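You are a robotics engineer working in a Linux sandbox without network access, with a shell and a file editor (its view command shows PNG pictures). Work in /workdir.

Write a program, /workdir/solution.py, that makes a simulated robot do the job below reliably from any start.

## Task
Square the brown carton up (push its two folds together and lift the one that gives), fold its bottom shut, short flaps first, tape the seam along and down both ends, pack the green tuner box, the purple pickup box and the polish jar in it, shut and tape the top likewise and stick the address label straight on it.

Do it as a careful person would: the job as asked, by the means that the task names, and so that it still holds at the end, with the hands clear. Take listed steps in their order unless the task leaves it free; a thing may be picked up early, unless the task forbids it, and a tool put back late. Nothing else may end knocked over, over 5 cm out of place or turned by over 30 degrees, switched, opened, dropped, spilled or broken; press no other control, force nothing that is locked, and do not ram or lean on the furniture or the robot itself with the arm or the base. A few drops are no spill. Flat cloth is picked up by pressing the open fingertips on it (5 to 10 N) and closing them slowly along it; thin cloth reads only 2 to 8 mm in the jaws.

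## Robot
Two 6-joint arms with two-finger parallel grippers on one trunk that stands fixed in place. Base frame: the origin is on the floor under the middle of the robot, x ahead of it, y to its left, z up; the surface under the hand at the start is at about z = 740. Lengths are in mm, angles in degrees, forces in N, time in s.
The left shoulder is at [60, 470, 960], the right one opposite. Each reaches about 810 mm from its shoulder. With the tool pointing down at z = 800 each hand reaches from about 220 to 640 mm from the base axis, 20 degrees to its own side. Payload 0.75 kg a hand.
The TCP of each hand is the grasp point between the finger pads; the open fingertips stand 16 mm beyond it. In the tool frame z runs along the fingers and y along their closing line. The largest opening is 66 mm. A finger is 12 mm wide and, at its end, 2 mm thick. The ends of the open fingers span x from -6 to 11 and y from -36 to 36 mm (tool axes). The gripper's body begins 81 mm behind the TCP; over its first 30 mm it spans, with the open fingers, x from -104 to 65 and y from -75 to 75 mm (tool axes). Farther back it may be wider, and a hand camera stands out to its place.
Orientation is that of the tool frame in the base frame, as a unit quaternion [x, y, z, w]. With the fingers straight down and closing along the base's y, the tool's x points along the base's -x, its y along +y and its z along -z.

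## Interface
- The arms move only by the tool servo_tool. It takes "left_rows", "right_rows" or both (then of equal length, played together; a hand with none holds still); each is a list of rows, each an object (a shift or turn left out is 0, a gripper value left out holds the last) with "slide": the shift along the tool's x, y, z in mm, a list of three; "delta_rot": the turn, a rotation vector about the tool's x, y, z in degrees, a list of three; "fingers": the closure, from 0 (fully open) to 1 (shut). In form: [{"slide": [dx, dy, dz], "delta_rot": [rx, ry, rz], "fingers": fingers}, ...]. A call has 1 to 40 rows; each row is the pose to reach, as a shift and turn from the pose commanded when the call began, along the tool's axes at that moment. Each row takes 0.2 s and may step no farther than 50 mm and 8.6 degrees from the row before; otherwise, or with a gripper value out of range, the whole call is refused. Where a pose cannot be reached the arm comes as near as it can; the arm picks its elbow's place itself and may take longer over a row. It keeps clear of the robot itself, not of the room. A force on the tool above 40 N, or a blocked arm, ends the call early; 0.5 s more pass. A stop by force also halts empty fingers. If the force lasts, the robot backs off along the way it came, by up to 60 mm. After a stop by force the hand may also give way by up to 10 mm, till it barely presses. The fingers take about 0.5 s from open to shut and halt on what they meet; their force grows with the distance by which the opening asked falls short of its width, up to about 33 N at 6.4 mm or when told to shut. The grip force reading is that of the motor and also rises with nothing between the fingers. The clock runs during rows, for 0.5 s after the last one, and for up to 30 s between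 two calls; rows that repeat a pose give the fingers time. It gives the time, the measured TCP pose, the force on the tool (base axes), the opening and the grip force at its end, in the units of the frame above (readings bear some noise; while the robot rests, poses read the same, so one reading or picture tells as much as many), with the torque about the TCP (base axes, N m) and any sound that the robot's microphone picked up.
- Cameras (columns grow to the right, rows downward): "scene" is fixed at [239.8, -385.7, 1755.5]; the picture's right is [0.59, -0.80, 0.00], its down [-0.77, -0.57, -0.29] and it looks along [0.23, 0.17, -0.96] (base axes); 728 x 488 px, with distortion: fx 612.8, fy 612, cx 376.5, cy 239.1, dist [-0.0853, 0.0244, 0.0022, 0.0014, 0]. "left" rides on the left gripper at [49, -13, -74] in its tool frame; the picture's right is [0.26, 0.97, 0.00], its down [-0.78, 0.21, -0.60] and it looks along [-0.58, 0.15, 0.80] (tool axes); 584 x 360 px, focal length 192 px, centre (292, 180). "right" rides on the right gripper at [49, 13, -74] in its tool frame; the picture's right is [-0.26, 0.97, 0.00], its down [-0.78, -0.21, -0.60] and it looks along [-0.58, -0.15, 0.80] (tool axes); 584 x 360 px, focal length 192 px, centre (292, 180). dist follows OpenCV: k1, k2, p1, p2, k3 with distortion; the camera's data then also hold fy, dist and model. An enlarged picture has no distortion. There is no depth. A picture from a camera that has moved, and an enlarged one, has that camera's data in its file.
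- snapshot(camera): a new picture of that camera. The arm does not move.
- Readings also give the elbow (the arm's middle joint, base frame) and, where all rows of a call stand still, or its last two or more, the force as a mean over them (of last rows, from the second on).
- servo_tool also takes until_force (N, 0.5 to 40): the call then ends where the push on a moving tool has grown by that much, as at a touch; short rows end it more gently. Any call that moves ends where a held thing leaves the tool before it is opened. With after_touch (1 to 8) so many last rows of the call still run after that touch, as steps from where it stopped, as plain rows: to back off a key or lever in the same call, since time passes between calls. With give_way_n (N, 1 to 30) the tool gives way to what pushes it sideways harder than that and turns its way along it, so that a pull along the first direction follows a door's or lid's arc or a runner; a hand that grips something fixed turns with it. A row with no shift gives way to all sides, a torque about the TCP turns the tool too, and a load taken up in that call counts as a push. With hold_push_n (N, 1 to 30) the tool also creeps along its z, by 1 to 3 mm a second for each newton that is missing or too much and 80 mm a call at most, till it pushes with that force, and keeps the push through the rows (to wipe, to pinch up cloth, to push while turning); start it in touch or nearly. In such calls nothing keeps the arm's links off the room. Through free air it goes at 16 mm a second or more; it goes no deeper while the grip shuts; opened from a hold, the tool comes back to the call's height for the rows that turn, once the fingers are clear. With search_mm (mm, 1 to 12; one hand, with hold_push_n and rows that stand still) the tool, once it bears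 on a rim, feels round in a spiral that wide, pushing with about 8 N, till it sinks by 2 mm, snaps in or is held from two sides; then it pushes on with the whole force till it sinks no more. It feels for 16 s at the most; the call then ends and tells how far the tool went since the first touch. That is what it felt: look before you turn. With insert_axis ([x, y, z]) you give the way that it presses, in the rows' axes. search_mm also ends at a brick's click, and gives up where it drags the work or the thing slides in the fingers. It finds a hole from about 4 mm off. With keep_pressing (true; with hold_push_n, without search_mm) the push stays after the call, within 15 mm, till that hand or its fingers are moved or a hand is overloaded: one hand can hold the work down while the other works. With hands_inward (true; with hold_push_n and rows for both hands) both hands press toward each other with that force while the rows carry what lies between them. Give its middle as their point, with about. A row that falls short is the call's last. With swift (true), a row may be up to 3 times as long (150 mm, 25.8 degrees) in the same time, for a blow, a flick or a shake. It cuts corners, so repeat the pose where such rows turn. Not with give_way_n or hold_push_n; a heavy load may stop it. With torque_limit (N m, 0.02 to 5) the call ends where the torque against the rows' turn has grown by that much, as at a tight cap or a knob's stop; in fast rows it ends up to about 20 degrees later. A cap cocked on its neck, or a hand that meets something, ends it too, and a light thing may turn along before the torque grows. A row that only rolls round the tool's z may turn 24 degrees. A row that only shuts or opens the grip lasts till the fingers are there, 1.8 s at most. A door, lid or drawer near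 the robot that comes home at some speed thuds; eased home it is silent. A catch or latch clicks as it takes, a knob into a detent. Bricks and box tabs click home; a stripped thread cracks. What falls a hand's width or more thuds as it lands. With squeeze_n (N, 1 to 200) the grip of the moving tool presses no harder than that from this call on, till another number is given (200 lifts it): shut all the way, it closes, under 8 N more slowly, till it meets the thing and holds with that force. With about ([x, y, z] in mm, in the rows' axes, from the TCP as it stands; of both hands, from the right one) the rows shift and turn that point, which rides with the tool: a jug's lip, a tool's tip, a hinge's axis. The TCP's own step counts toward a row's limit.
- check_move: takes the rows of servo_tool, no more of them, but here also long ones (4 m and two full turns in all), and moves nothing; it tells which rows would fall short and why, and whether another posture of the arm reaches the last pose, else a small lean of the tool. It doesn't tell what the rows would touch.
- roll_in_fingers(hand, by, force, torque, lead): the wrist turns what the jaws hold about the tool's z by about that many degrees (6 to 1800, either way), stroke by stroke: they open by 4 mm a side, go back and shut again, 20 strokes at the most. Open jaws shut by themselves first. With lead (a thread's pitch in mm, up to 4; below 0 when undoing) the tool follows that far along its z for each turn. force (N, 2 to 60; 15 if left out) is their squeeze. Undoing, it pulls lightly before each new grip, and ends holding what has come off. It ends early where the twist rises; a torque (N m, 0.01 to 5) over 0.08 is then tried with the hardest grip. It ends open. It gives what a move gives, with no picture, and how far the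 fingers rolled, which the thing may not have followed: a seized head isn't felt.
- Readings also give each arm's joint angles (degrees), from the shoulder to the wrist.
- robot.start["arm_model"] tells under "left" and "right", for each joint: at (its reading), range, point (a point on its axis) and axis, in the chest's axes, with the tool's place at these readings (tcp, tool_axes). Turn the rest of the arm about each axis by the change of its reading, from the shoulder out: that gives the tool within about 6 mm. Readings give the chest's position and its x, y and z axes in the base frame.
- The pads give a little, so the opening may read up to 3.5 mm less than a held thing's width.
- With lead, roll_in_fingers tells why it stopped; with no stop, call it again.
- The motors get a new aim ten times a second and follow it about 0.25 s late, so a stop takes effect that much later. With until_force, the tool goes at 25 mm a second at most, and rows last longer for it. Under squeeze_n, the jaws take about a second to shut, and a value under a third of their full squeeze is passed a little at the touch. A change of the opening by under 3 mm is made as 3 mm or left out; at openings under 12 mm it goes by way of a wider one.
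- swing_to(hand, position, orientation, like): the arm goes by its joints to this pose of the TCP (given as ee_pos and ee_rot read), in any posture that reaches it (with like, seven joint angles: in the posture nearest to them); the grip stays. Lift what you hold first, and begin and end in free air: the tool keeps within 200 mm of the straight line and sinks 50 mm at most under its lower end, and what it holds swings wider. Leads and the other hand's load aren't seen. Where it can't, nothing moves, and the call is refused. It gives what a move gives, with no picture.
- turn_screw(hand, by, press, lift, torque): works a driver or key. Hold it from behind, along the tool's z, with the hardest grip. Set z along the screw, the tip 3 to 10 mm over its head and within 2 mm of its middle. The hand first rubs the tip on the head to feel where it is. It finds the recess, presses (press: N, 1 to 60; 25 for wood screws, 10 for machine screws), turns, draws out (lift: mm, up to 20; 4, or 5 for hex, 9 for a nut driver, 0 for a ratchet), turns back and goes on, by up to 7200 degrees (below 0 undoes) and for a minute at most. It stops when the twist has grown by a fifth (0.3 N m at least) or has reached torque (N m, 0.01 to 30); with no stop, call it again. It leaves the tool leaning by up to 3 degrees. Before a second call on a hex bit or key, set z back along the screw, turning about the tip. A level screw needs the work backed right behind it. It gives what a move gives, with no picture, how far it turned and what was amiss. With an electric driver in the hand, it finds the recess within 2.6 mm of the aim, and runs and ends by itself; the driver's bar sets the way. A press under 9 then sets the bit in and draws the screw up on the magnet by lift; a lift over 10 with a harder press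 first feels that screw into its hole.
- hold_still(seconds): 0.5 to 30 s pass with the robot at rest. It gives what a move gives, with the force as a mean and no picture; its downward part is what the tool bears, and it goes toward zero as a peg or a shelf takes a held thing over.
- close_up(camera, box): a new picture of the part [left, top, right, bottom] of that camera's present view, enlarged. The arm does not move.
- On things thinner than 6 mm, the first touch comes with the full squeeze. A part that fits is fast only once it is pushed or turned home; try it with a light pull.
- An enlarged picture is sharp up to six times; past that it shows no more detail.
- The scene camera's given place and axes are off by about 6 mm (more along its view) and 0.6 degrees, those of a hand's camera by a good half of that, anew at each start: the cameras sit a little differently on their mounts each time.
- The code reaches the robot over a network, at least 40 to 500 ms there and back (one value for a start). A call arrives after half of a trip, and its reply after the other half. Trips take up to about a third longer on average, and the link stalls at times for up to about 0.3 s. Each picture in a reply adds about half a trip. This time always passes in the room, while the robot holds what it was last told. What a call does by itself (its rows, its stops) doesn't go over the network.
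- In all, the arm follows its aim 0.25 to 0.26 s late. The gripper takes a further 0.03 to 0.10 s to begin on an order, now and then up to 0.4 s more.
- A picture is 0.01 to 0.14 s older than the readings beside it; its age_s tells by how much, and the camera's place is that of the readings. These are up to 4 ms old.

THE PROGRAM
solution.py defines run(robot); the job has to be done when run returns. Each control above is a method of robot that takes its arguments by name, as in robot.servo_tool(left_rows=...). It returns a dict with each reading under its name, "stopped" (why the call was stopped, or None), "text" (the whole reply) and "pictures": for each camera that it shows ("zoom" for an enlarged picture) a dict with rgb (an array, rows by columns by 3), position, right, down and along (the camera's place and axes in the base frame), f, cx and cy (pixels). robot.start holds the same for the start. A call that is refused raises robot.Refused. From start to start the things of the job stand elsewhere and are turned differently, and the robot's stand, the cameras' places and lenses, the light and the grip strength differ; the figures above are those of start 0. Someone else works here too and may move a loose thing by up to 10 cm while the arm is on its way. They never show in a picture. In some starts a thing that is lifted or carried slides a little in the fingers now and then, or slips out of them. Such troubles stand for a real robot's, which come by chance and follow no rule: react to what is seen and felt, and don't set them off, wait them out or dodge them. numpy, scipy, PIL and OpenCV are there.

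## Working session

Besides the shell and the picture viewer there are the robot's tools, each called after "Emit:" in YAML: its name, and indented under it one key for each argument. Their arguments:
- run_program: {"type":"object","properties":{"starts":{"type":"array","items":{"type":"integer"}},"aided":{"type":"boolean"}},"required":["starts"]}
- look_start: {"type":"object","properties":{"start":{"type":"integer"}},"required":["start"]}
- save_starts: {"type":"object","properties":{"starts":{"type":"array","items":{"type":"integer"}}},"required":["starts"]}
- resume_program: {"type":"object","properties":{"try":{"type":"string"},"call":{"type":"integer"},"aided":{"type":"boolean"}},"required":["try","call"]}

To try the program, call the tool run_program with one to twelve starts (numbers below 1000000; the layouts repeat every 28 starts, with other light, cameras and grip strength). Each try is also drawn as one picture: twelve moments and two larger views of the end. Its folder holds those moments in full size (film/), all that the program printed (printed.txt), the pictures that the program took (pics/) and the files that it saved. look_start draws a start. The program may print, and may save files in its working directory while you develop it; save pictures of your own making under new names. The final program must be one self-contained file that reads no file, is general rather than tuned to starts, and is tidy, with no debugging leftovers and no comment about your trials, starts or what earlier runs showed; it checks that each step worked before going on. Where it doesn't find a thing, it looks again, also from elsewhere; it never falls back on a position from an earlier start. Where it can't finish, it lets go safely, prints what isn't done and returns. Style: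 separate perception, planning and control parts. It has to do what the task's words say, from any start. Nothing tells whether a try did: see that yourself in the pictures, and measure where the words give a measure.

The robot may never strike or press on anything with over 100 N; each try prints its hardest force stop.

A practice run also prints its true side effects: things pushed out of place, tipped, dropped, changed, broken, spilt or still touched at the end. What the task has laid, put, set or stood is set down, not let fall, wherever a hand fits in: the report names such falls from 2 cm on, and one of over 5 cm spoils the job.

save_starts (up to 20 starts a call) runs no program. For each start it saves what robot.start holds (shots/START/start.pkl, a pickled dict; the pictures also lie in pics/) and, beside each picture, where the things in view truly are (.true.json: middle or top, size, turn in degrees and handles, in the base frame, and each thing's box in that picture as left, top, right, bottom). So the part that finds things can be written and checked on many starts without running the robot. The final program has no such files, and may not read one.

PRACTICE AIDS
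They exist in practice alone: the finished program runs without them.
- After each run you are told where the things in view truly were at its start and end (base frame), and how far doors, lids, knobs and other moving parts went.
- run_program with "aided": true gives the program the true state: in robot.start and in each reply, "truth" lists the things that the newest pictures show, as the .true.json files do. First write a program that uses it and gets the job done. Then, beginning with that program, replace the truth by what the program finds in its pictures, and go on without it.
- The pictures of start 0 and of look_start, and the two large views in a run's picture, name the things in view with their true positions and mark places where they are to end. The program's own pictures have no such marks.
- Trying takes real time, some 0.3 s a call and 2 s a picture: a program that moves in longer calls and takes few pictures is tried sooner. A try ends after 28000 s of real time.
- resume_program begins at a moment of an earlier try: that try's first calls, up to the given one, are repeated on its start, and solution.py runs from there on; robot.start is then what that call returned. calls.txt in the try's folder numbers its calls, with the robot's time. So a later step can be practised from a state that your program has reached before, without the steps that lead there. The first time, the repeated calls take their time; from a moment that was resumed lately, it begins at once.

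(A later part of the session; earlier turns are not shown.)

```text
truly, at the start (base frame, mm): brown carton middle [414.0, -246.0, 742.0], turned -96.0 degrees; green tuner box middle [419.0, 111.0, 757.0], turned 177.0 degrees; brown carton inside top [370.0, -242.0, 828.0], turned -96.0 degrees; purple pickup box middle [357.0, 2.0, 759.0], turned -67.0 degrees; polish jar middle [462.0, 228.0, 761.0], turned -57.0 degrees; address label middle [528.0, 30.0, 815.0], turned -75.0 degrees; brown carton left bottom flap middle [328.0, -203.0, 749.0], turned to 0.0 degrees (shut 90.0, open 0.0); brown carton front bottom flap middle [321.0, -237.0, 742.0], turned to 0.0 degrees (shut 90.0, open 0.0); brown carton left wall middle [418.0, -211.0, 749.0], turned to 2.0 degrees (shut 90.0, open 0.0); brown carton left top flap middle [507.0, -220.0, 749.0], turned to 0.0 degrees (shut 90.0, open 0.0); brown carton back bottom flap middle [304.0, -406.0, 752.0], turned to 0.0 degrees (shut 90.0, open 0.0); brown carton front top flap middle [508.0, -255.0, 742.0], turned to 0.0 degrees (shut 90.0, open 0.0); brown carton back wall middle [398.0, -415.0, 752.0], turned to 178.0 degrees (shut 90.0, open 0.0); label feeder middle [586.0, 45.0, 777.0], turned -75.0 degrees; brown carton back top flap middle [491.0, -424.0, 752.0], turned to 0.0 degrees (shut 90.0, open 0.0); leaflet middle [716.0, -349.0, 873.0], turned -100.0 degrees
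truly, at the end (base frame, mm): brown carton middle [506.0, -163.0, 792.0], turned -57.0 degrees; address label middle [459.0, -176.0, 845.0], turned -148.0 degrees; brown carton left top flap middle [389.0, -144.0, 839.0], turned to 90.0 degrees (shut 90.0, open 0.0); brown carton right top flap middle [476.0, -275.0, 839.0], turned to 90.0 degrees (shut 90.0, open 0.0); brown carton left wall middle [366.0, -107.0, 792.0], turned to 90.3 degrees (shut 90.0, open 0.0); brown carton back top flap middle [396.0, -233.0, 843.0], turned to 90.0 degrees (shut 90.0, open 0.0); brown carton front top flap middle [469.0, -186.0, 843.0], turned to 90.3 degrees (shut 90.0, open 0.0); brown carton right wall middle [499.0, -312.0, 792.0], turned to 90.3 degrees (shut 90.0, open 0.0); label feeder middle [586.0, 45.0, 777.0], turned -75.0 degrees; brown carton back wall middle [359.0, -256.0, 792.0], turned to 89.7 degrees (shut 90.0, open 0.0); red tape gun middle [509.0, -683.0, 769.0], turned -12.0 degrees; leaflet middle [719.0, -349.0, 873.0], turned -99.0 degrees
truly, parts that move: brown carton left bottom flap turns from 90 (shut) to 0 (open) degrees: 0 at the start, -0.6 to 113.8 on the way, 89.7 at the end; brown carton front bottom flap turns from 90 (shut) to 0 (open) degrees: 0 at the start, -2.5 to 90.3 on the way, 90 at the end; brown carton left wall turns from 90 (shut) to 0 (open) degrees: 2 at the start, 2 to 135 on the way, 90.3 at the end; brown carton left top flap turns from 90 (shut) to 0 (open) degrees: 0 at the start, -0.4 to 102.4 on the way, 90 at the end; brown carton back bottom flap turns from 90 (shut) to 0 (open) degrees: 0 at the start, -1.5 to 90.3 on the way, 90 at the end; brown carton front top flap turns from 90 (shut) to 0 (open) degrees: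 0 at the start, -1.1 to 90.3 on the way, 90.3 at the end; brown carton back wall turns from 90 (shut) to 0 (open) degrees: 178 at the start, 45 to 178 on the way, 89.7 at the end; brown carton back top flap turns from 90 (shut) to 0 (open) degrees: 0 at the start, -1 to 90.3 on the way, 90 at the end
The carton is packed, taped and labelled.

start 408: the program ran to its end; ended at 1109 s after 579 calls; force stops 0; side effects: none; picture: runs/115_start408/film.png
truly, at the start (base frame, mm): brown carton middle [358.0, -65.0, 742.0], turned -89.0 degrees; green tuner box middle [417.0, 122.0, 757.0], turned 1.0 degrees; brown carton inside top [313.0, -65.0, 828.0], turned -89.0 degrees; purple pickup box middle [308.0, 157.0, 759.0], turned -82.0 degrees; polish jar middle [442.0, 275.0, 761.0], turned -12.0 degrees; address label middle [557.0, 112.0, 815.0], turned -81.0 degrees; brown carton left wall middle [357.0, -30.0, 749.0], turned to 2.0 degrees (shut 90.0, open 0.0); brown carton front bottom flap middle [264.0, -66.0, 742.0], turned to 0.0 degrees (shut 90.0, open 0.0); brown carton left bottom flap middle [267.0, -31.0, 749.0], turned to 0.0 degrees (shut 90.0, open 0.0); brown carton back wall middle [359.0, -235.0, 752.0], turned to 178.0 degrees (shut 90.0, open 0.0); brown carton front top flap middle [451.0, -64.0, 742.0], turned to 0.0 degrees (shut 90.0, open 0.0); brown carton left top flap middle [447.0, -29.0, 749.0], turned to 0.0 degrees (shut 90.0, open 0.0); brown carton back bottom flap middle [266.0, -236.0, 752.0], turned to 0.0 degrees (shut 90.0, open 0.0); brown carton back top flap middle [453.0, -234.0, 752.0], turned to 0.0 degrees (shut 90.0, open 0.0); brown carton right wall middle [360.0, -270.0, 745.0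], turned to 2.0 degrees (shut 90.0, open 0.0); brown carton right bottom flap middle [270.0, -271.0, 745.0], turned to -0.0 degrees (shut 90.0, open 0.0)
truly, at the end (base frame, mm): brown carton middle [497.0, -158.0, 792.0], turned -53.0 degrees; address label middle [453.0, -175.0, 845.0], turned -145.0 degrees; brown carton left top flap middle [377.0, -147.0, 839.0], turned to 90.0 degrees (shut 90.0, open 0.0); red tape gun middle [461.0, -547.0, 769.0], turned -1.0 degrees; brown carton left wall middle [352.0, -112.0, 792.0], turned to 91.8 degrees (shut 90.0, open 0.0); brown carton right top flap middle [475.0, -270.0, 839.0], turned to 90.0 degrees (shut 90.0, open 0.0); brown carton back top flap middle [390.0, -233.0, 843.0], turned to 90.0 degrees (shut 90.0, open 0.0); brown carton front top flap middle [462.0, -184.0, 843.0], turned to 90.3 degrees (shut 90.0, open 0.0); brown carton right wall middle [500.0, -306.0, 792.0], turned to 91.8 degrees (shut 90.0, open 0.0); brown carton back wall middle [355.0, -259.0, 792.0], turned to 88.2 degrees (shut 90.0, open 0.0); label feeder middle [616.0, 122.0, 777.0], turned -81.0 degrees; brown carton back bottom flap middle [390.0, -233.0, 742.0], turned to 90.0 degrees (shut 90.0, open 0.0)
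truly, parts that move: brown carton left wall turns from 90 (shut) to 0 (open) degrees: 2 at the start, 2 to 135 on the way, 91.8 at the end; brown carton front bottom flap turns from 90 (shut) to 0 (open) degrees: 0 at the start, -0.6 to 90.3 on the way, 90 at the end; brown carton left bottom flap turns from 90 (shut) to 0 (open) degrees: 0 at the start, -0.4 to 111.1 on the way, 89.7 at the end; brown carton back wall turns from 90 (shut) to 0 (open) degrees: 178 at the start, 45 to 178 on the way, 88.2 at the end; brown carton front top flap turns from 90 (shut) to 0 (open) degrees: 0 at the start, -0.5 to 90.3 on the way, 90.3 at the end; brown carton left top flap turns from 90 (shut) to 0 (open) degrees: 0 at the start, -0.8 to 102.5 on the way, 90 at the end; brown carton back bottom flap turns from 90 (shut) to 0 (open) degrees: 0 at the start, -2 to 90.3 on the way, 90 at the end; brown carton back top flap turns from 90 (shut) to 0 (open) degrees: 0 at the start, -1.9 to 90.3 on the way, 90 at the end
The carton is packed, taped and labelled.

start 409: the program ran to its end; ended at 1125 s after 574 calls; force stops 0; side effects: none; picture: runs/115_start409/film.png
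truly, at the start (base frame, mm): brown carton middle [484.0, -185.0, 742.0], turned -91.0 degrees; green tuner box middle [493.0, 34.0, 757.0], turned -144.0 degrees; brown carton inside top [440.0, -184.0, 828.0], turned -91.0 degrees; purple pickup box middle [368.0, 47.0, 759.0], turned 74.0 degrees; polish jar middle [376.0, 154.0, 761.0], turned -52.0 degrees; address label middle [585.0, 106.0, 815.0], turned -91.0 degrees; brown carton back bottom flap middle [387.0, -353.0, 752.0], turned to 0.0 degrees (shut 90.0, open 0.0); brown carton front bottom flap middle [391.0, -183.0, 742.0], turned to 0.0 degrees (shut 90.0, open 0.0); brown carton left bottom flap middle [395.0, -148.0, 749.0], turned to 0.0 degrees (shut 90.0, open 0.0); brown carton back wall middle [481.0, -354.0, 752.0], turned to 178.0 degrees (shut 90.0, open 0.0); brown carton left wall middle [485.0, -149.0, 749.0], turned to 2.0 degrees (shut 90.0, open 0.0); brown carton back top flap middle [575.0, -356.0, 752.0], turned to 0.0 degrees (shut 90.0, open 0.0); brown carton front top flap middle [578.0, -186.0, 742.0], turned to 0.0 degrees (shut 90.0, open 0.0); brown carton left top flap middle [575.0, -151.0, 749.0], turned to 0.0 degrees (shut 90.0, open 0.0); label feeder middle [645.0, 105.0, 777.0], turned -91.0 degrees; red tape gun middle [487.0, -597.0, 769.0], turned 7.0 degrees
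truly, at the end (base frame, mm): brown carton middle [510.0, -157.0, 792.0], turned -56.0 degrees; address label middle [467.0, -171.0, 845.0], turned -148.0 degrees; brown carton left top flap middle [395.0, -140.0, 839.0], turned to 90.0 degrees (shut 90.0, open 0.0); brown carton right top flap middle [481.0, -272.0, 839.0], turned to 90.0 degrees (shut 90.0, open 0.0); brown carton left wall middle [370.0, -105.0, 792.0], turned to 89.2 degrees (shut 90.0, open 0.0); brown carton back top flap middle [402.0, -231.0, 843.0], turned to 90.0 degrees (shut 90.0, open 0.0); brown carton front top flap middle [474.0, -181.0, 843.0], turned to 90.3 degrees (shut 90.0, open 0.0); red tape gun middle [505.0, -600.0, 769.0], turned 5.0 degrees; brown carton right wall middle [505.0, -308.0, 792.0], turned to 89.2 degrees (shut 90.0, open 0.0); brown carton back wall middle [366.0, -255.0, 792.0], turned to 90.8 degrees (shut 90.0, open 0.0); label feeder middle [645.0, 105.0, 777.0], turned -91.0 degrees
truly, parts that move: brown carton back bottom flap turns from 90 (shut) to 0 (open) degrees: 0 at the start, -1.4 to 90.3 on the way, 90 at the end; brown carton front bottom flap turns from 90 (shut) to 0 (open) degrees: 0 at the start, -1.5 to 90.3 on the way, 90 at the end; brown carton left bottom flap turns from 90 (shut) to 0 (open) degrees: 0 at the start, -0.8 to 111.4 on the way, 89.7 at the end; brown carton back wall turns from 90 (shut) to 0 (open) degrees: 178 at the start, 45 to 178 on the way, 90.8 at the end; brown carton left wall turns from 90 (shut) to 0 (open) degrees: 2 at the start, 2 to 135 on the way, 89.2 at the end; brown carton back top flap turns from 90 (shut) to 0 (open) degrees: 0 at the start, -1 to 90.3 on the way, 90 at the end; brown carton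 front top flap turns from 90 (shut) to 0 (open) degrees: 0 at the start, -2.3 to 90.3 on the way, 90.3 at the end; brown carton left top flap turns from 90 (shut) to 0 (open) degrees: 0 at the start, 0 to 102.5 on the way, 90 at the end
The carton is packed, taped and labelled.

start 410: the program ran to its end; ended at 1035 s after 585 calls; force stops 0; side effects: none; picture: runs/115_start410/film.png
truly, at the start (base frame, mm): brown carton middle [384.0, -204.0, 742.0], turned -89.0 degrees; green tuner box middle [342.0, 198.0, 757.0], turned -109.0 degrees; brown carton inside top [340.0, -205.0, 828.0], turned -89.0 degrees; purple pickup box middle [303.0, -4.0, 759.0], turned 116.0 degrees; polish jar middle [432.0, 168.0, 761.0], turned 179.0 degrees; address label middle [392.0, 16.0, 815.0], turned -101.0 degrees; label feeder middle [451.0, 5.0, 777.0], turned -101.0 degrees; brown carton left wall middle [384.0, -169.0, 749.0], turned to 2.0 degrees (shut 90.0, open 0.0); brown carton left bottom flap middle [294.0, -170.0, 749.0], turned to 0.0 degrees (shut 90.0, open 0.0); brown carton front bottom flap middle [290.0, -205.0, 742.0], turned to 0.0 degrees (shut 90.0, open 0.0); brown carton left top flap middle [473.0, -167.0, 749.0], turned to 0.0 degrees (shut 90.0, open 0.0); brown carton front top flap middle [478.0, -202.0, 742.0], turned to 0.0 degrees (shut 90.0, open 0.0); brown carton back wall middle [387.0, -374.0, 752.0], turned to 178.0 degrees (shut 90.0, open 0.0); brown carton back bottom flap middle [293.0, -375.0, 752.0], turned to 0.0 degrees (shut 90.0, open 0.0); brown carton back top flap middle [481.0, -372.0, 752.0], turned to 0.0 degrees (shut 90.0, open 0.0); leaflet middle [698.0, -177.0, 873.0], turned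 -90.0 degrees
truly, at the end (base frame, mm): brown carton middle [476.0, -178.0, 792.0], turned -54.0 degrees; address label middle [425.0, -195.0, 845.0], turned -147.0 degrees; label feeder middle [451.0, 5.0, 777.0], turned -100.0 degrees; brown carton left top flap middle [359.0, -165.0, 839.0], turned to 90.0 degrees (shut 90.0, open 0.0); brown carton right top flap middle [452.0, -292.0, 839.0], turned to 90.0 degrees (shut 90.0, open 0.0); brown carton left wall middle [334.0, -129.0, 792.0], turned to 90.6 degrees (shut 90.0, open 0.0); red tape gun middle [419.0, -657.0, 769.0], turned 14.0 degrees; brown carton back top flap middle [369.0, -253.0, 843.0], turned to 90.1 degrees (shut 90.0, open 0.0); brown carton front top flap middle [441.0, -204.0, 843.0], turned to 90.3 degrees (shut 90.0, open 0.0); brown carton right wall middle [476.0, -327.0, 792.0], turned to 90.6 degrees (shut 90.0, open 0.0); brown carton back wall middle [334.0, -278.0, 792.0], turned to 89.4 degrees (shut 90.0, open 0.0)
truly, parts that move: brown carton left wall turns from 90 (shut) to 0 (open) degrees: 2 at the start, 2 to 135 on the way, 90.6 at the end; brown carton left bottom flap turns from 90 (shut) to 0 (open) degrees: 0 at the start, -1.5 to 113.4 on the way, 89.7 at the end; brown carton front bottom flap turns from 90 (shut) to 0 (open) degrees: 0 at the start, -1.6 to 90.3 on the way, 90 at the end; brown carton left top flap turns from 90 (shut) to 0 (open) degrees: 0 at the start, -0.1 to 102.5 on the way, 90 at the end; brown carton front top flap turns from 90 (shut) to 0 (open) degrees: 0 at the start, -1.5 to 90.3 on the way, 90.3 at the end; brown carton back wall turns from 90 (shut) to 0 (open) degrees: 178 at the start, 45 to 178 on the way, 89.4 at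 the end; brown carton back bottom flap turns from 90 (shut) to 0 (open) degrees: 0 at the start, -2.6 to 90.3 on the way, 90 at the end; brown carton back top flap turns from 90 (shut) to 0 (open) degrees: 0 at the start, -1.9 to 90.3 on the way, 90.1 at the end
The carton is packed, taped and labelled.

start 411: the program ran to its end; ended at 1262 s after 595 calls; force stops 0; side effects: none; picture: runs/115_start411/film.png
truly, at the start (base frame, mm): brown carton middle [318.0, -164.0, 742.0], turned -70.0 degrees; green tuner box middle [387.0, 226.0, 757.0], turned 53.0 degrees; brown carton inside top [276.0, -179.0, 828.0], turned -70.0 degrees; purple pickup box middle [332.0, 44.0, 759.0], turned 92.0 degrees; polish jar middle [281.0, 309.0, 761.0], turned -52.0 degrees; address label middle [410.0, 50.0, 815.0], turned -73.0 degrees; brown carton left wall middle [305.0, -131.0, 749.0], turned to 2.0 degrees (shut 90.0, open 0.0); label feeder middle [467.0, 68.0, 777.0], turned -73.0 degrees; brown carton left top flap middle [390.0, -100.0, 749.0], turned to 0.0 degrees (shut 90.0, open 0.0); brown carton front top flap middle [406.0, -132.0, 742.0], turned to 0.0 degrees (shut 90.0, open 0.0); brown carton left bottom flap middle [221.0, -162.0, 749.0], turned to 0.0 degrees (shut 90.0, open 0.0); brown carton front bottom flap middle [229.0, -196.0, 742.0], turned to 0.0 degrees (shut 90.0, open 0.0); brown carton back wall middle [376.0, -324.0, 752.0], turned to 178.0 degrees (shut 90.0, open 0.0); brown carton back top flap middle [464.0, -291.0, 752.0], turned to 0.0 degrees (shut 90.0, open 0.0); brown carton back bottom flap middle [288.0, -356.0, 752.0], turned to 0.0 degrees (shut 90.0, open 0.0); leaflet middle [698.0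, -129.0, 873.0], turned -102.0 degrees
truly, at the end (base frame, mm): brown carton middle [458.0, -131.0, 792.0], turned -49.0 degrees; address label middle [428.0, -160.0, 845.0], turned -139.0 degrees; brown carton left top flap middle [341.0, -128.0, 839.0], turned to 89.9 degrees (shut 90.0, open 0.0); label feeder middle [467.0, 68.0, 777.0], turned -73.0 degrees; brown carton right top flap middle [444.0, -247.0, 839.0], turned to 89.9 degrees (shut 90.0, open 0.0); brown carton left wall middle [313.0, -96.0, 792.0], turned to 90.1 degrees (shut 90.0, open 0.0); brown carton back top flap middle [359.0, -216.0, 843.0], turned to 90.0 degrees (shut 90.0, open 0.0); brown carton front top flap middle [426.0, -159.0, 843.0], turned to 90.2 degrees (shut 90.0, open 0.0); red tape gun middle [470.0, -618.0, 769.0], turned 16.0 degrees; brown carton right wall middle [472.0, -280.0, 792.0], turned to 90.1 degrees (shut 90.0, open 0.0); brown carton back wall middle [327.0, -244.0, 792.0], turned to 89.9 degrees (shut 90.0, open 0.0)
truly, parts that move: brown carton left wall turns from 90 (shut) to 0 (open) degrees: 2 at the start, 2 to 135 on the way, 90.1 at the end; brown carton left top flap turns from 90 (shut) to 0 (open) degrees: 0 at the start, -0.9 to 102.5 on the way, 89.9 at the end; brown carton front top flap turns from 90 (shut) to 0 (open) degrees: 0 at the start, -2.2 to 90.3 on the way, 90.2 at the end; brown carton left bottom flap turns from 90 (shut) to 0 (open) degrees: 0 at the start, -0.4 to 114.8 on the way, 89.7 at the end; brown carton front bottom flap turns from 90 (shut) to 0 (open) degrees: 0 at the start, -0.5 to 90.3 on the way, 90 at the end; brown carton back wall turns from 90 (shut) to 0 (open) degrees: 178 at the start, 45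 to 178 on the way, 89.9 at the end; brown carton back top flap turns from 90 (shut) to 0 (open) degrees: 0 at the start, -2.4 to 90.3 on the way, 90 at the end; brown carton back bottom flap turns from 90 (shut) to 0 (open) degrees: 0 at the start, -2 to 90.3 on the way, 90 at the end
The carton is packed, taped and labelled.

start 412: the program ran to its end; ended at 1218 s after 592 calls; force stops 0; side effects: none; picture: runs/115_start412/film.png
truly, at the start (base frame, mm): green tuner box middle [429.0, 22.0, 757.0], turned 112.0 degrees; brown carton inside top [433.0, -271.0, 828.0], turned -78.0 degrees; purple pickup box middle [557.0, 158.0, 759.0], turned -62.0 degrees; polish jar middle [394.0, 188.0, 761.0], turned -71.0 degrees; address label middle [573.0, 7.0, 815.0], turned -88.0 degrees; brown carton left bottom flap middle [381.0, -246.0, 749.0], turned to 0.0 degrees (shut 90.0, open 0.0); brown carton front bottom flap middle [385.0, -281.0, 742.0], turned to 0.0 degrees (shut 90.0, open 0.0); brown carton left wall middle [469.0, -227.0, 749.0], turned to 2.0 degrees (shut 90.0, open 0.0); brown carton left top flap middle [557.0, -208.0, 749.0], turned to 0.0 degrees (shut 90.0, open 0.0); brown carton back bottom flap middle [420.0, -447.0, 752.0], turned to 0.0 degrees (shut 90.0, open 0.0); brown carton front top flap middle [568.0, -242.0, 742.0], turned to 0.0 degrees (shut 90.0, open 0.0); brown carton back wall middle [512.0, -428.0, 752.0], turned to 178.0 degrees (shut 90.0, open 0.0); brown carton right bottom flap middle [432.0, -481.0, 745.0], turned to -0.0 degrees (shut 90.0, open 0.0); brown carton right wall middle [520.0, -462.0, 745.0], turned to 2.0 degrees (shut 90.0, open 0.0); brown carton back top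 flap middle [604.0, -408.0, 752.0], turned to 0.0 degrees (shut 90.0, open 0.0)
truly, at the end (base frame, mm): brown carton middle [499.0, -166.0, 792.0], turned -55.0 degrees; address label middle [453.0, -179.0, 845.0], turned -148.0 degrees; brown carton left top flap middle [380.0, -149.0, 839.0], turned to 90.0 degrees (shut 90.0, open 0.0); brown carton right top flap middle [472.0, -277.0, 839.0], turned to 90.0 degrees (shut 90.0, open 0.0); brown carton left wall middle [356.0, -113.0, 792.0], turned to 91.9 degrees (shut 90.0, open 0.0); brown carton back top flap middle [388.0, -236.0, 843.0], turned to 90.0 degrees (shut 90.0, open 0.0); brown carton front top flap middle [463.0, -190.0, 843.0], turned to 90.2 degrees (shut 90.0, open 0.0); brown carton right wall middle [495.0, -313.0, 792.0], turned to 91.9 degrees (shut 90.0, open 0.0); brown carton back wall middle [353.0, -260.0, 792.0], turned to 88.1 degrees (shut 90.0, open 0.0); label feeder middle [633.0, 9.0, 777.0], turned -88.0 degrees; red tape gun middle [563.0, -647.0, 769.0], turned -7.0 degrees; brown carton back bottom flap middle [388.0, -236.0, 742.0], turned to 90.0 degrees (shut 90.0, open 0.0)
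truly, parts that move: brown carton left bottom flap turns from 90 (shut) to 0 (open) degrees: 0 at the start, -0.7 to 122.3 on the way, 89.7 at the end; brown carton front bottom flap turns from 90 (shut) to 0 (open) degrees: 0 at the start, -1.5 to 90.3 on the way, 90 at the end; brown carton left wall turns from 90 (shut) to 0 (open) degrees: 2 at the start, 2 to 135 on the way, 91.9 at the end; brown carton left top flap turns from 90 (shut) to 0 (open) degrees: 0 at the start, -1.5 to 102.5 on the way, 90 at the end; brown carton back bottom flap turns from 90 (shut) to 0 (open) degrees: 0 at the start, -1 to 90.3 on the way, 90 at the end; brown carton front top flap turns from 90 (shut) to 0 (open) degrees: 0 at the start, -1.9 to 90.3 on the way, 90.2 at the end; brown carton back wall turns from 90 (shut) to 0 (open) degrees: 178 at the start, 45 to 178 on the way, 88.1 at the end; brown carton right bottom flap turns from 90 (shut) to 0 (open) degrees: -0 at the start, -0.9 to 112 on the way, 89.7 at the end
The carton is packed, taped and labelled.
```

```bash
cd /workdir; python3 dev/verify.py 115_start401 115_start402 115_start403 115_start404; cp tmp/m.jpg tmp/v1.jpg; python3 dev/verify.py 115_start405 115_start406 115_start407 115_start408; cp tmp/m.jpg tmp/v2.jpg; python3 dev/verify.py 115_start409 115_start410 115_start411 115_start412; cp tmp/m.jpg tmp/v3.jpg; cat dev/jar.py
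```

```text
115_start401 ['314', '573']
115_start402 ['318', '571']
115_start403 ['327', '581']
115_start404 ['318', '571']
115_start405 ['309', '562']
115_start406 ['318', '581']
115_start407 ['298', '567']
115_start408 ['314', '568']
115_start409 ['314', '563']
115_start410 ['312', '575']
115_start411 ['332', '587']
115_start412 ['326', '582']
import sys
args=sys.argv[1:]; sys.argv=['x']; exec(open('/workdir/dev/verify.py').read().split('rows=[]')[0])
ims=[]
for d in args:
    J=[load(f) for f in sorted(glob.glob('/workdir/runs/'+d+'/pics/*.png'))]
    N=int(os.path.basename(J[-1]['f_'])[:3])
    def score(j):
        c=cv2.imread(j['f_']).astype(float)+6; B,G,R=c[...,0],c[...,1],c[...,2]
        return min(((G/B>2.6)&(R/G<1.35)&(G>50)).sum(),4*((G/R>1.3)&(G>25)).sum(),((B/G>1.25)&(R/G>1.1)&(B>25)).sum())
    C=[j for j in J if j['cam']=='right' and int(os.path.basename(j['f_'])[:3])>N-215 and j['position'][0]>300 and -380<j['position'][1]<-60 and j['along'][2]<-0.55]
    j=max(C,key=score); im=cv2.resize(cv2.imread(j['f_']),(350,216),interpolation=cv2.INTER_AREA); im=np.ascontiguousarray((255*(im/255.)**0.7).astype(np.uint8))
    cv2.putText(im,d[-3:]+' '+os.path.basename(j['f_'])[:3],(3,210),0,0.5,(0,255,255),1); ims.append(im)
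ims+=[0*ims[0]]*(-len(ims)%5)
cv2.imwrite('/workdir/tmp/m.jpg',np.vstack([np.hstack(ims[i:i+5]) for i in range(0,len(ims),5)]))
```

View /workdir/tmp/v1.jpg

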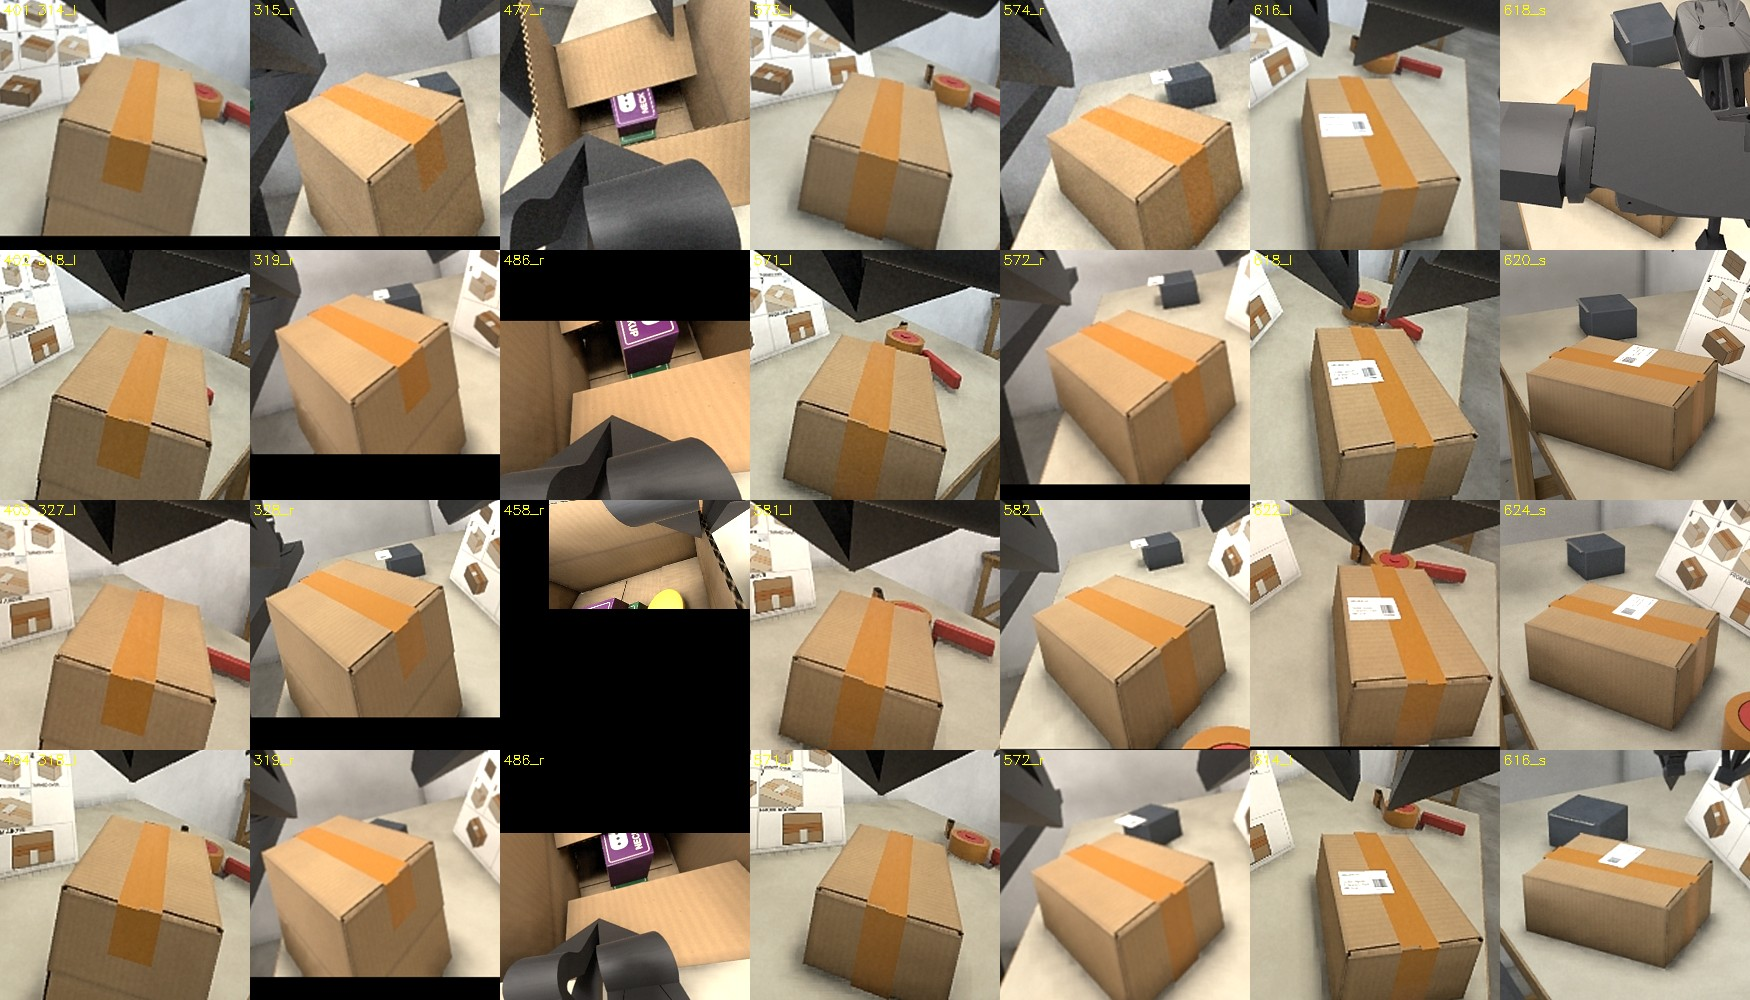

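View /workdir/tmp/v2.jpg

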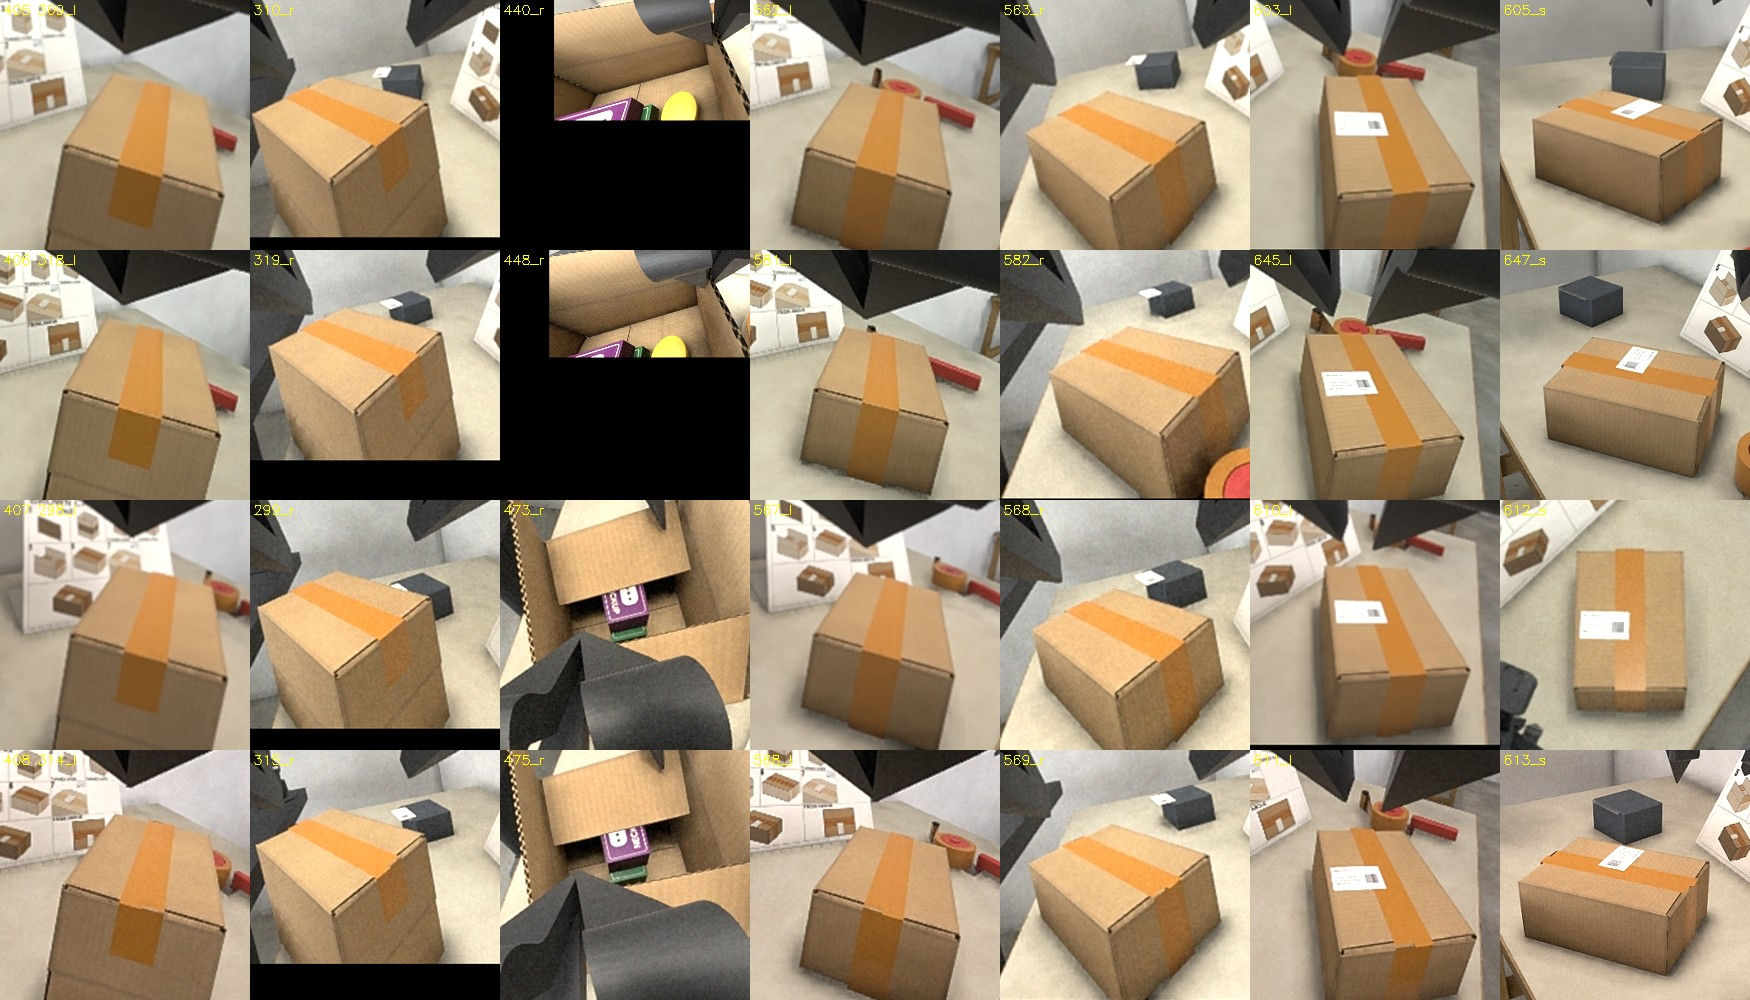

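View /workdir/tmp/v3.jpg

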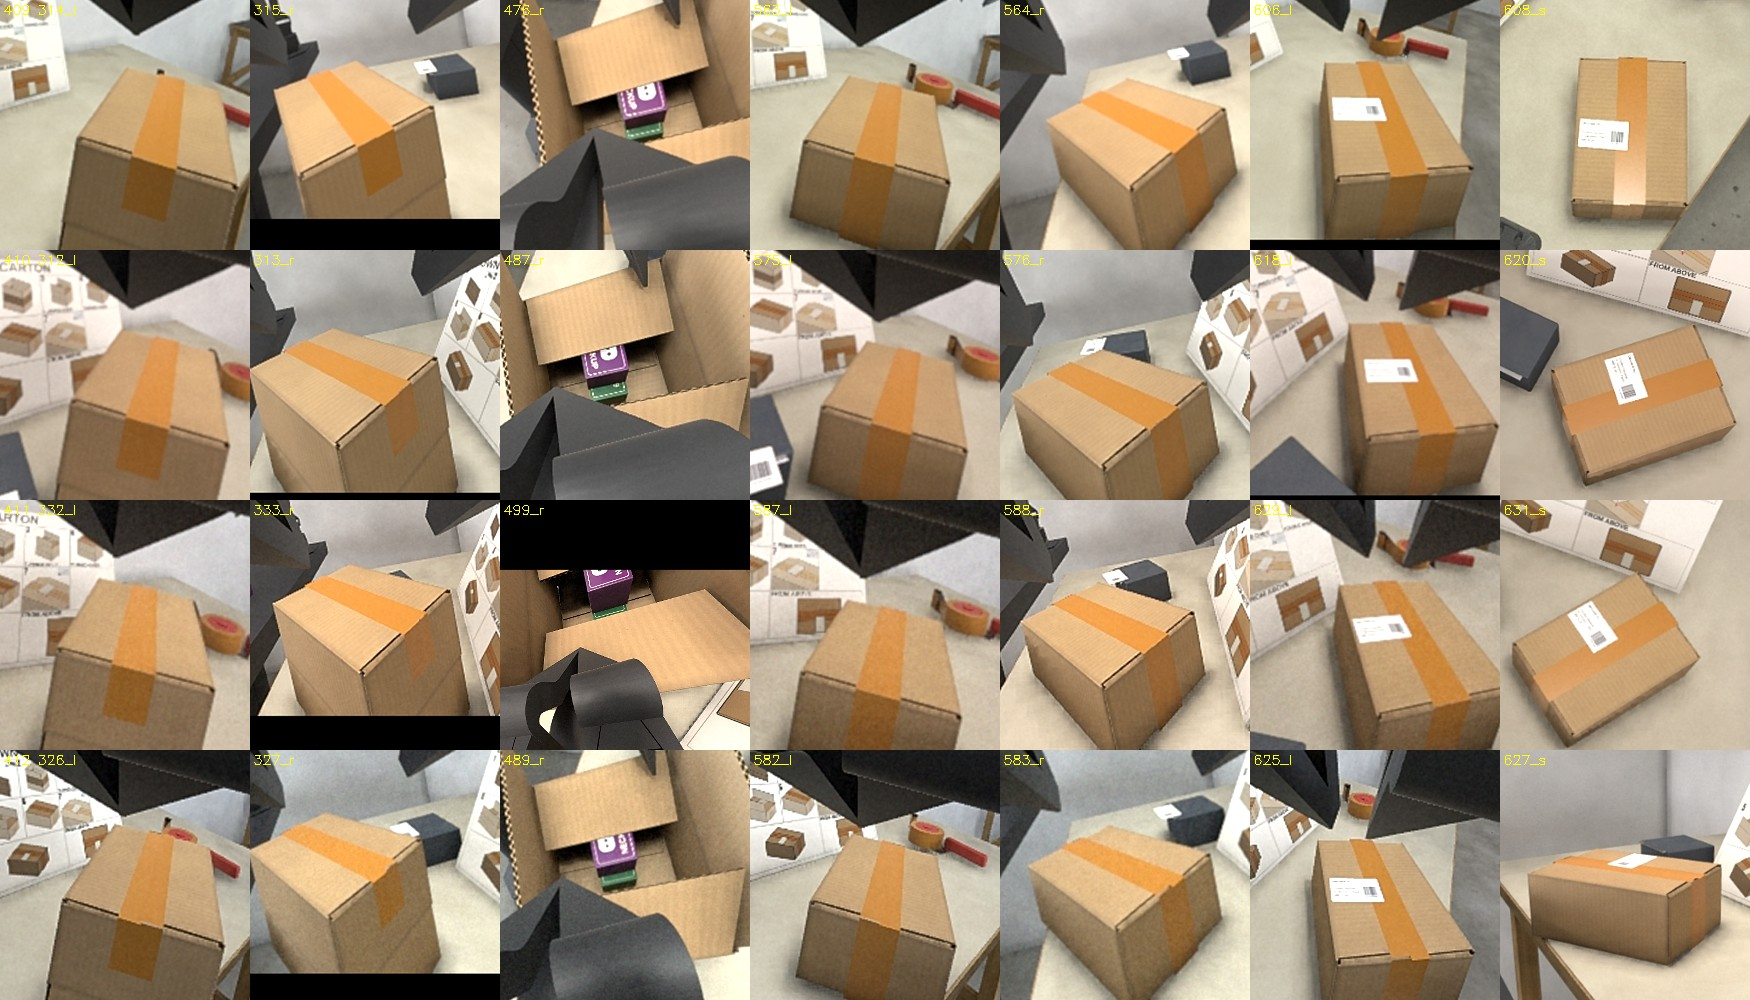

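```bash
cd /workdir; python3 dev/jar.py 115_start40{1,2,3,4,5,6,7,8,9} 115_start41{0,1,2}; cmp solution.py final_115.py && echo same
```

```text
same
```

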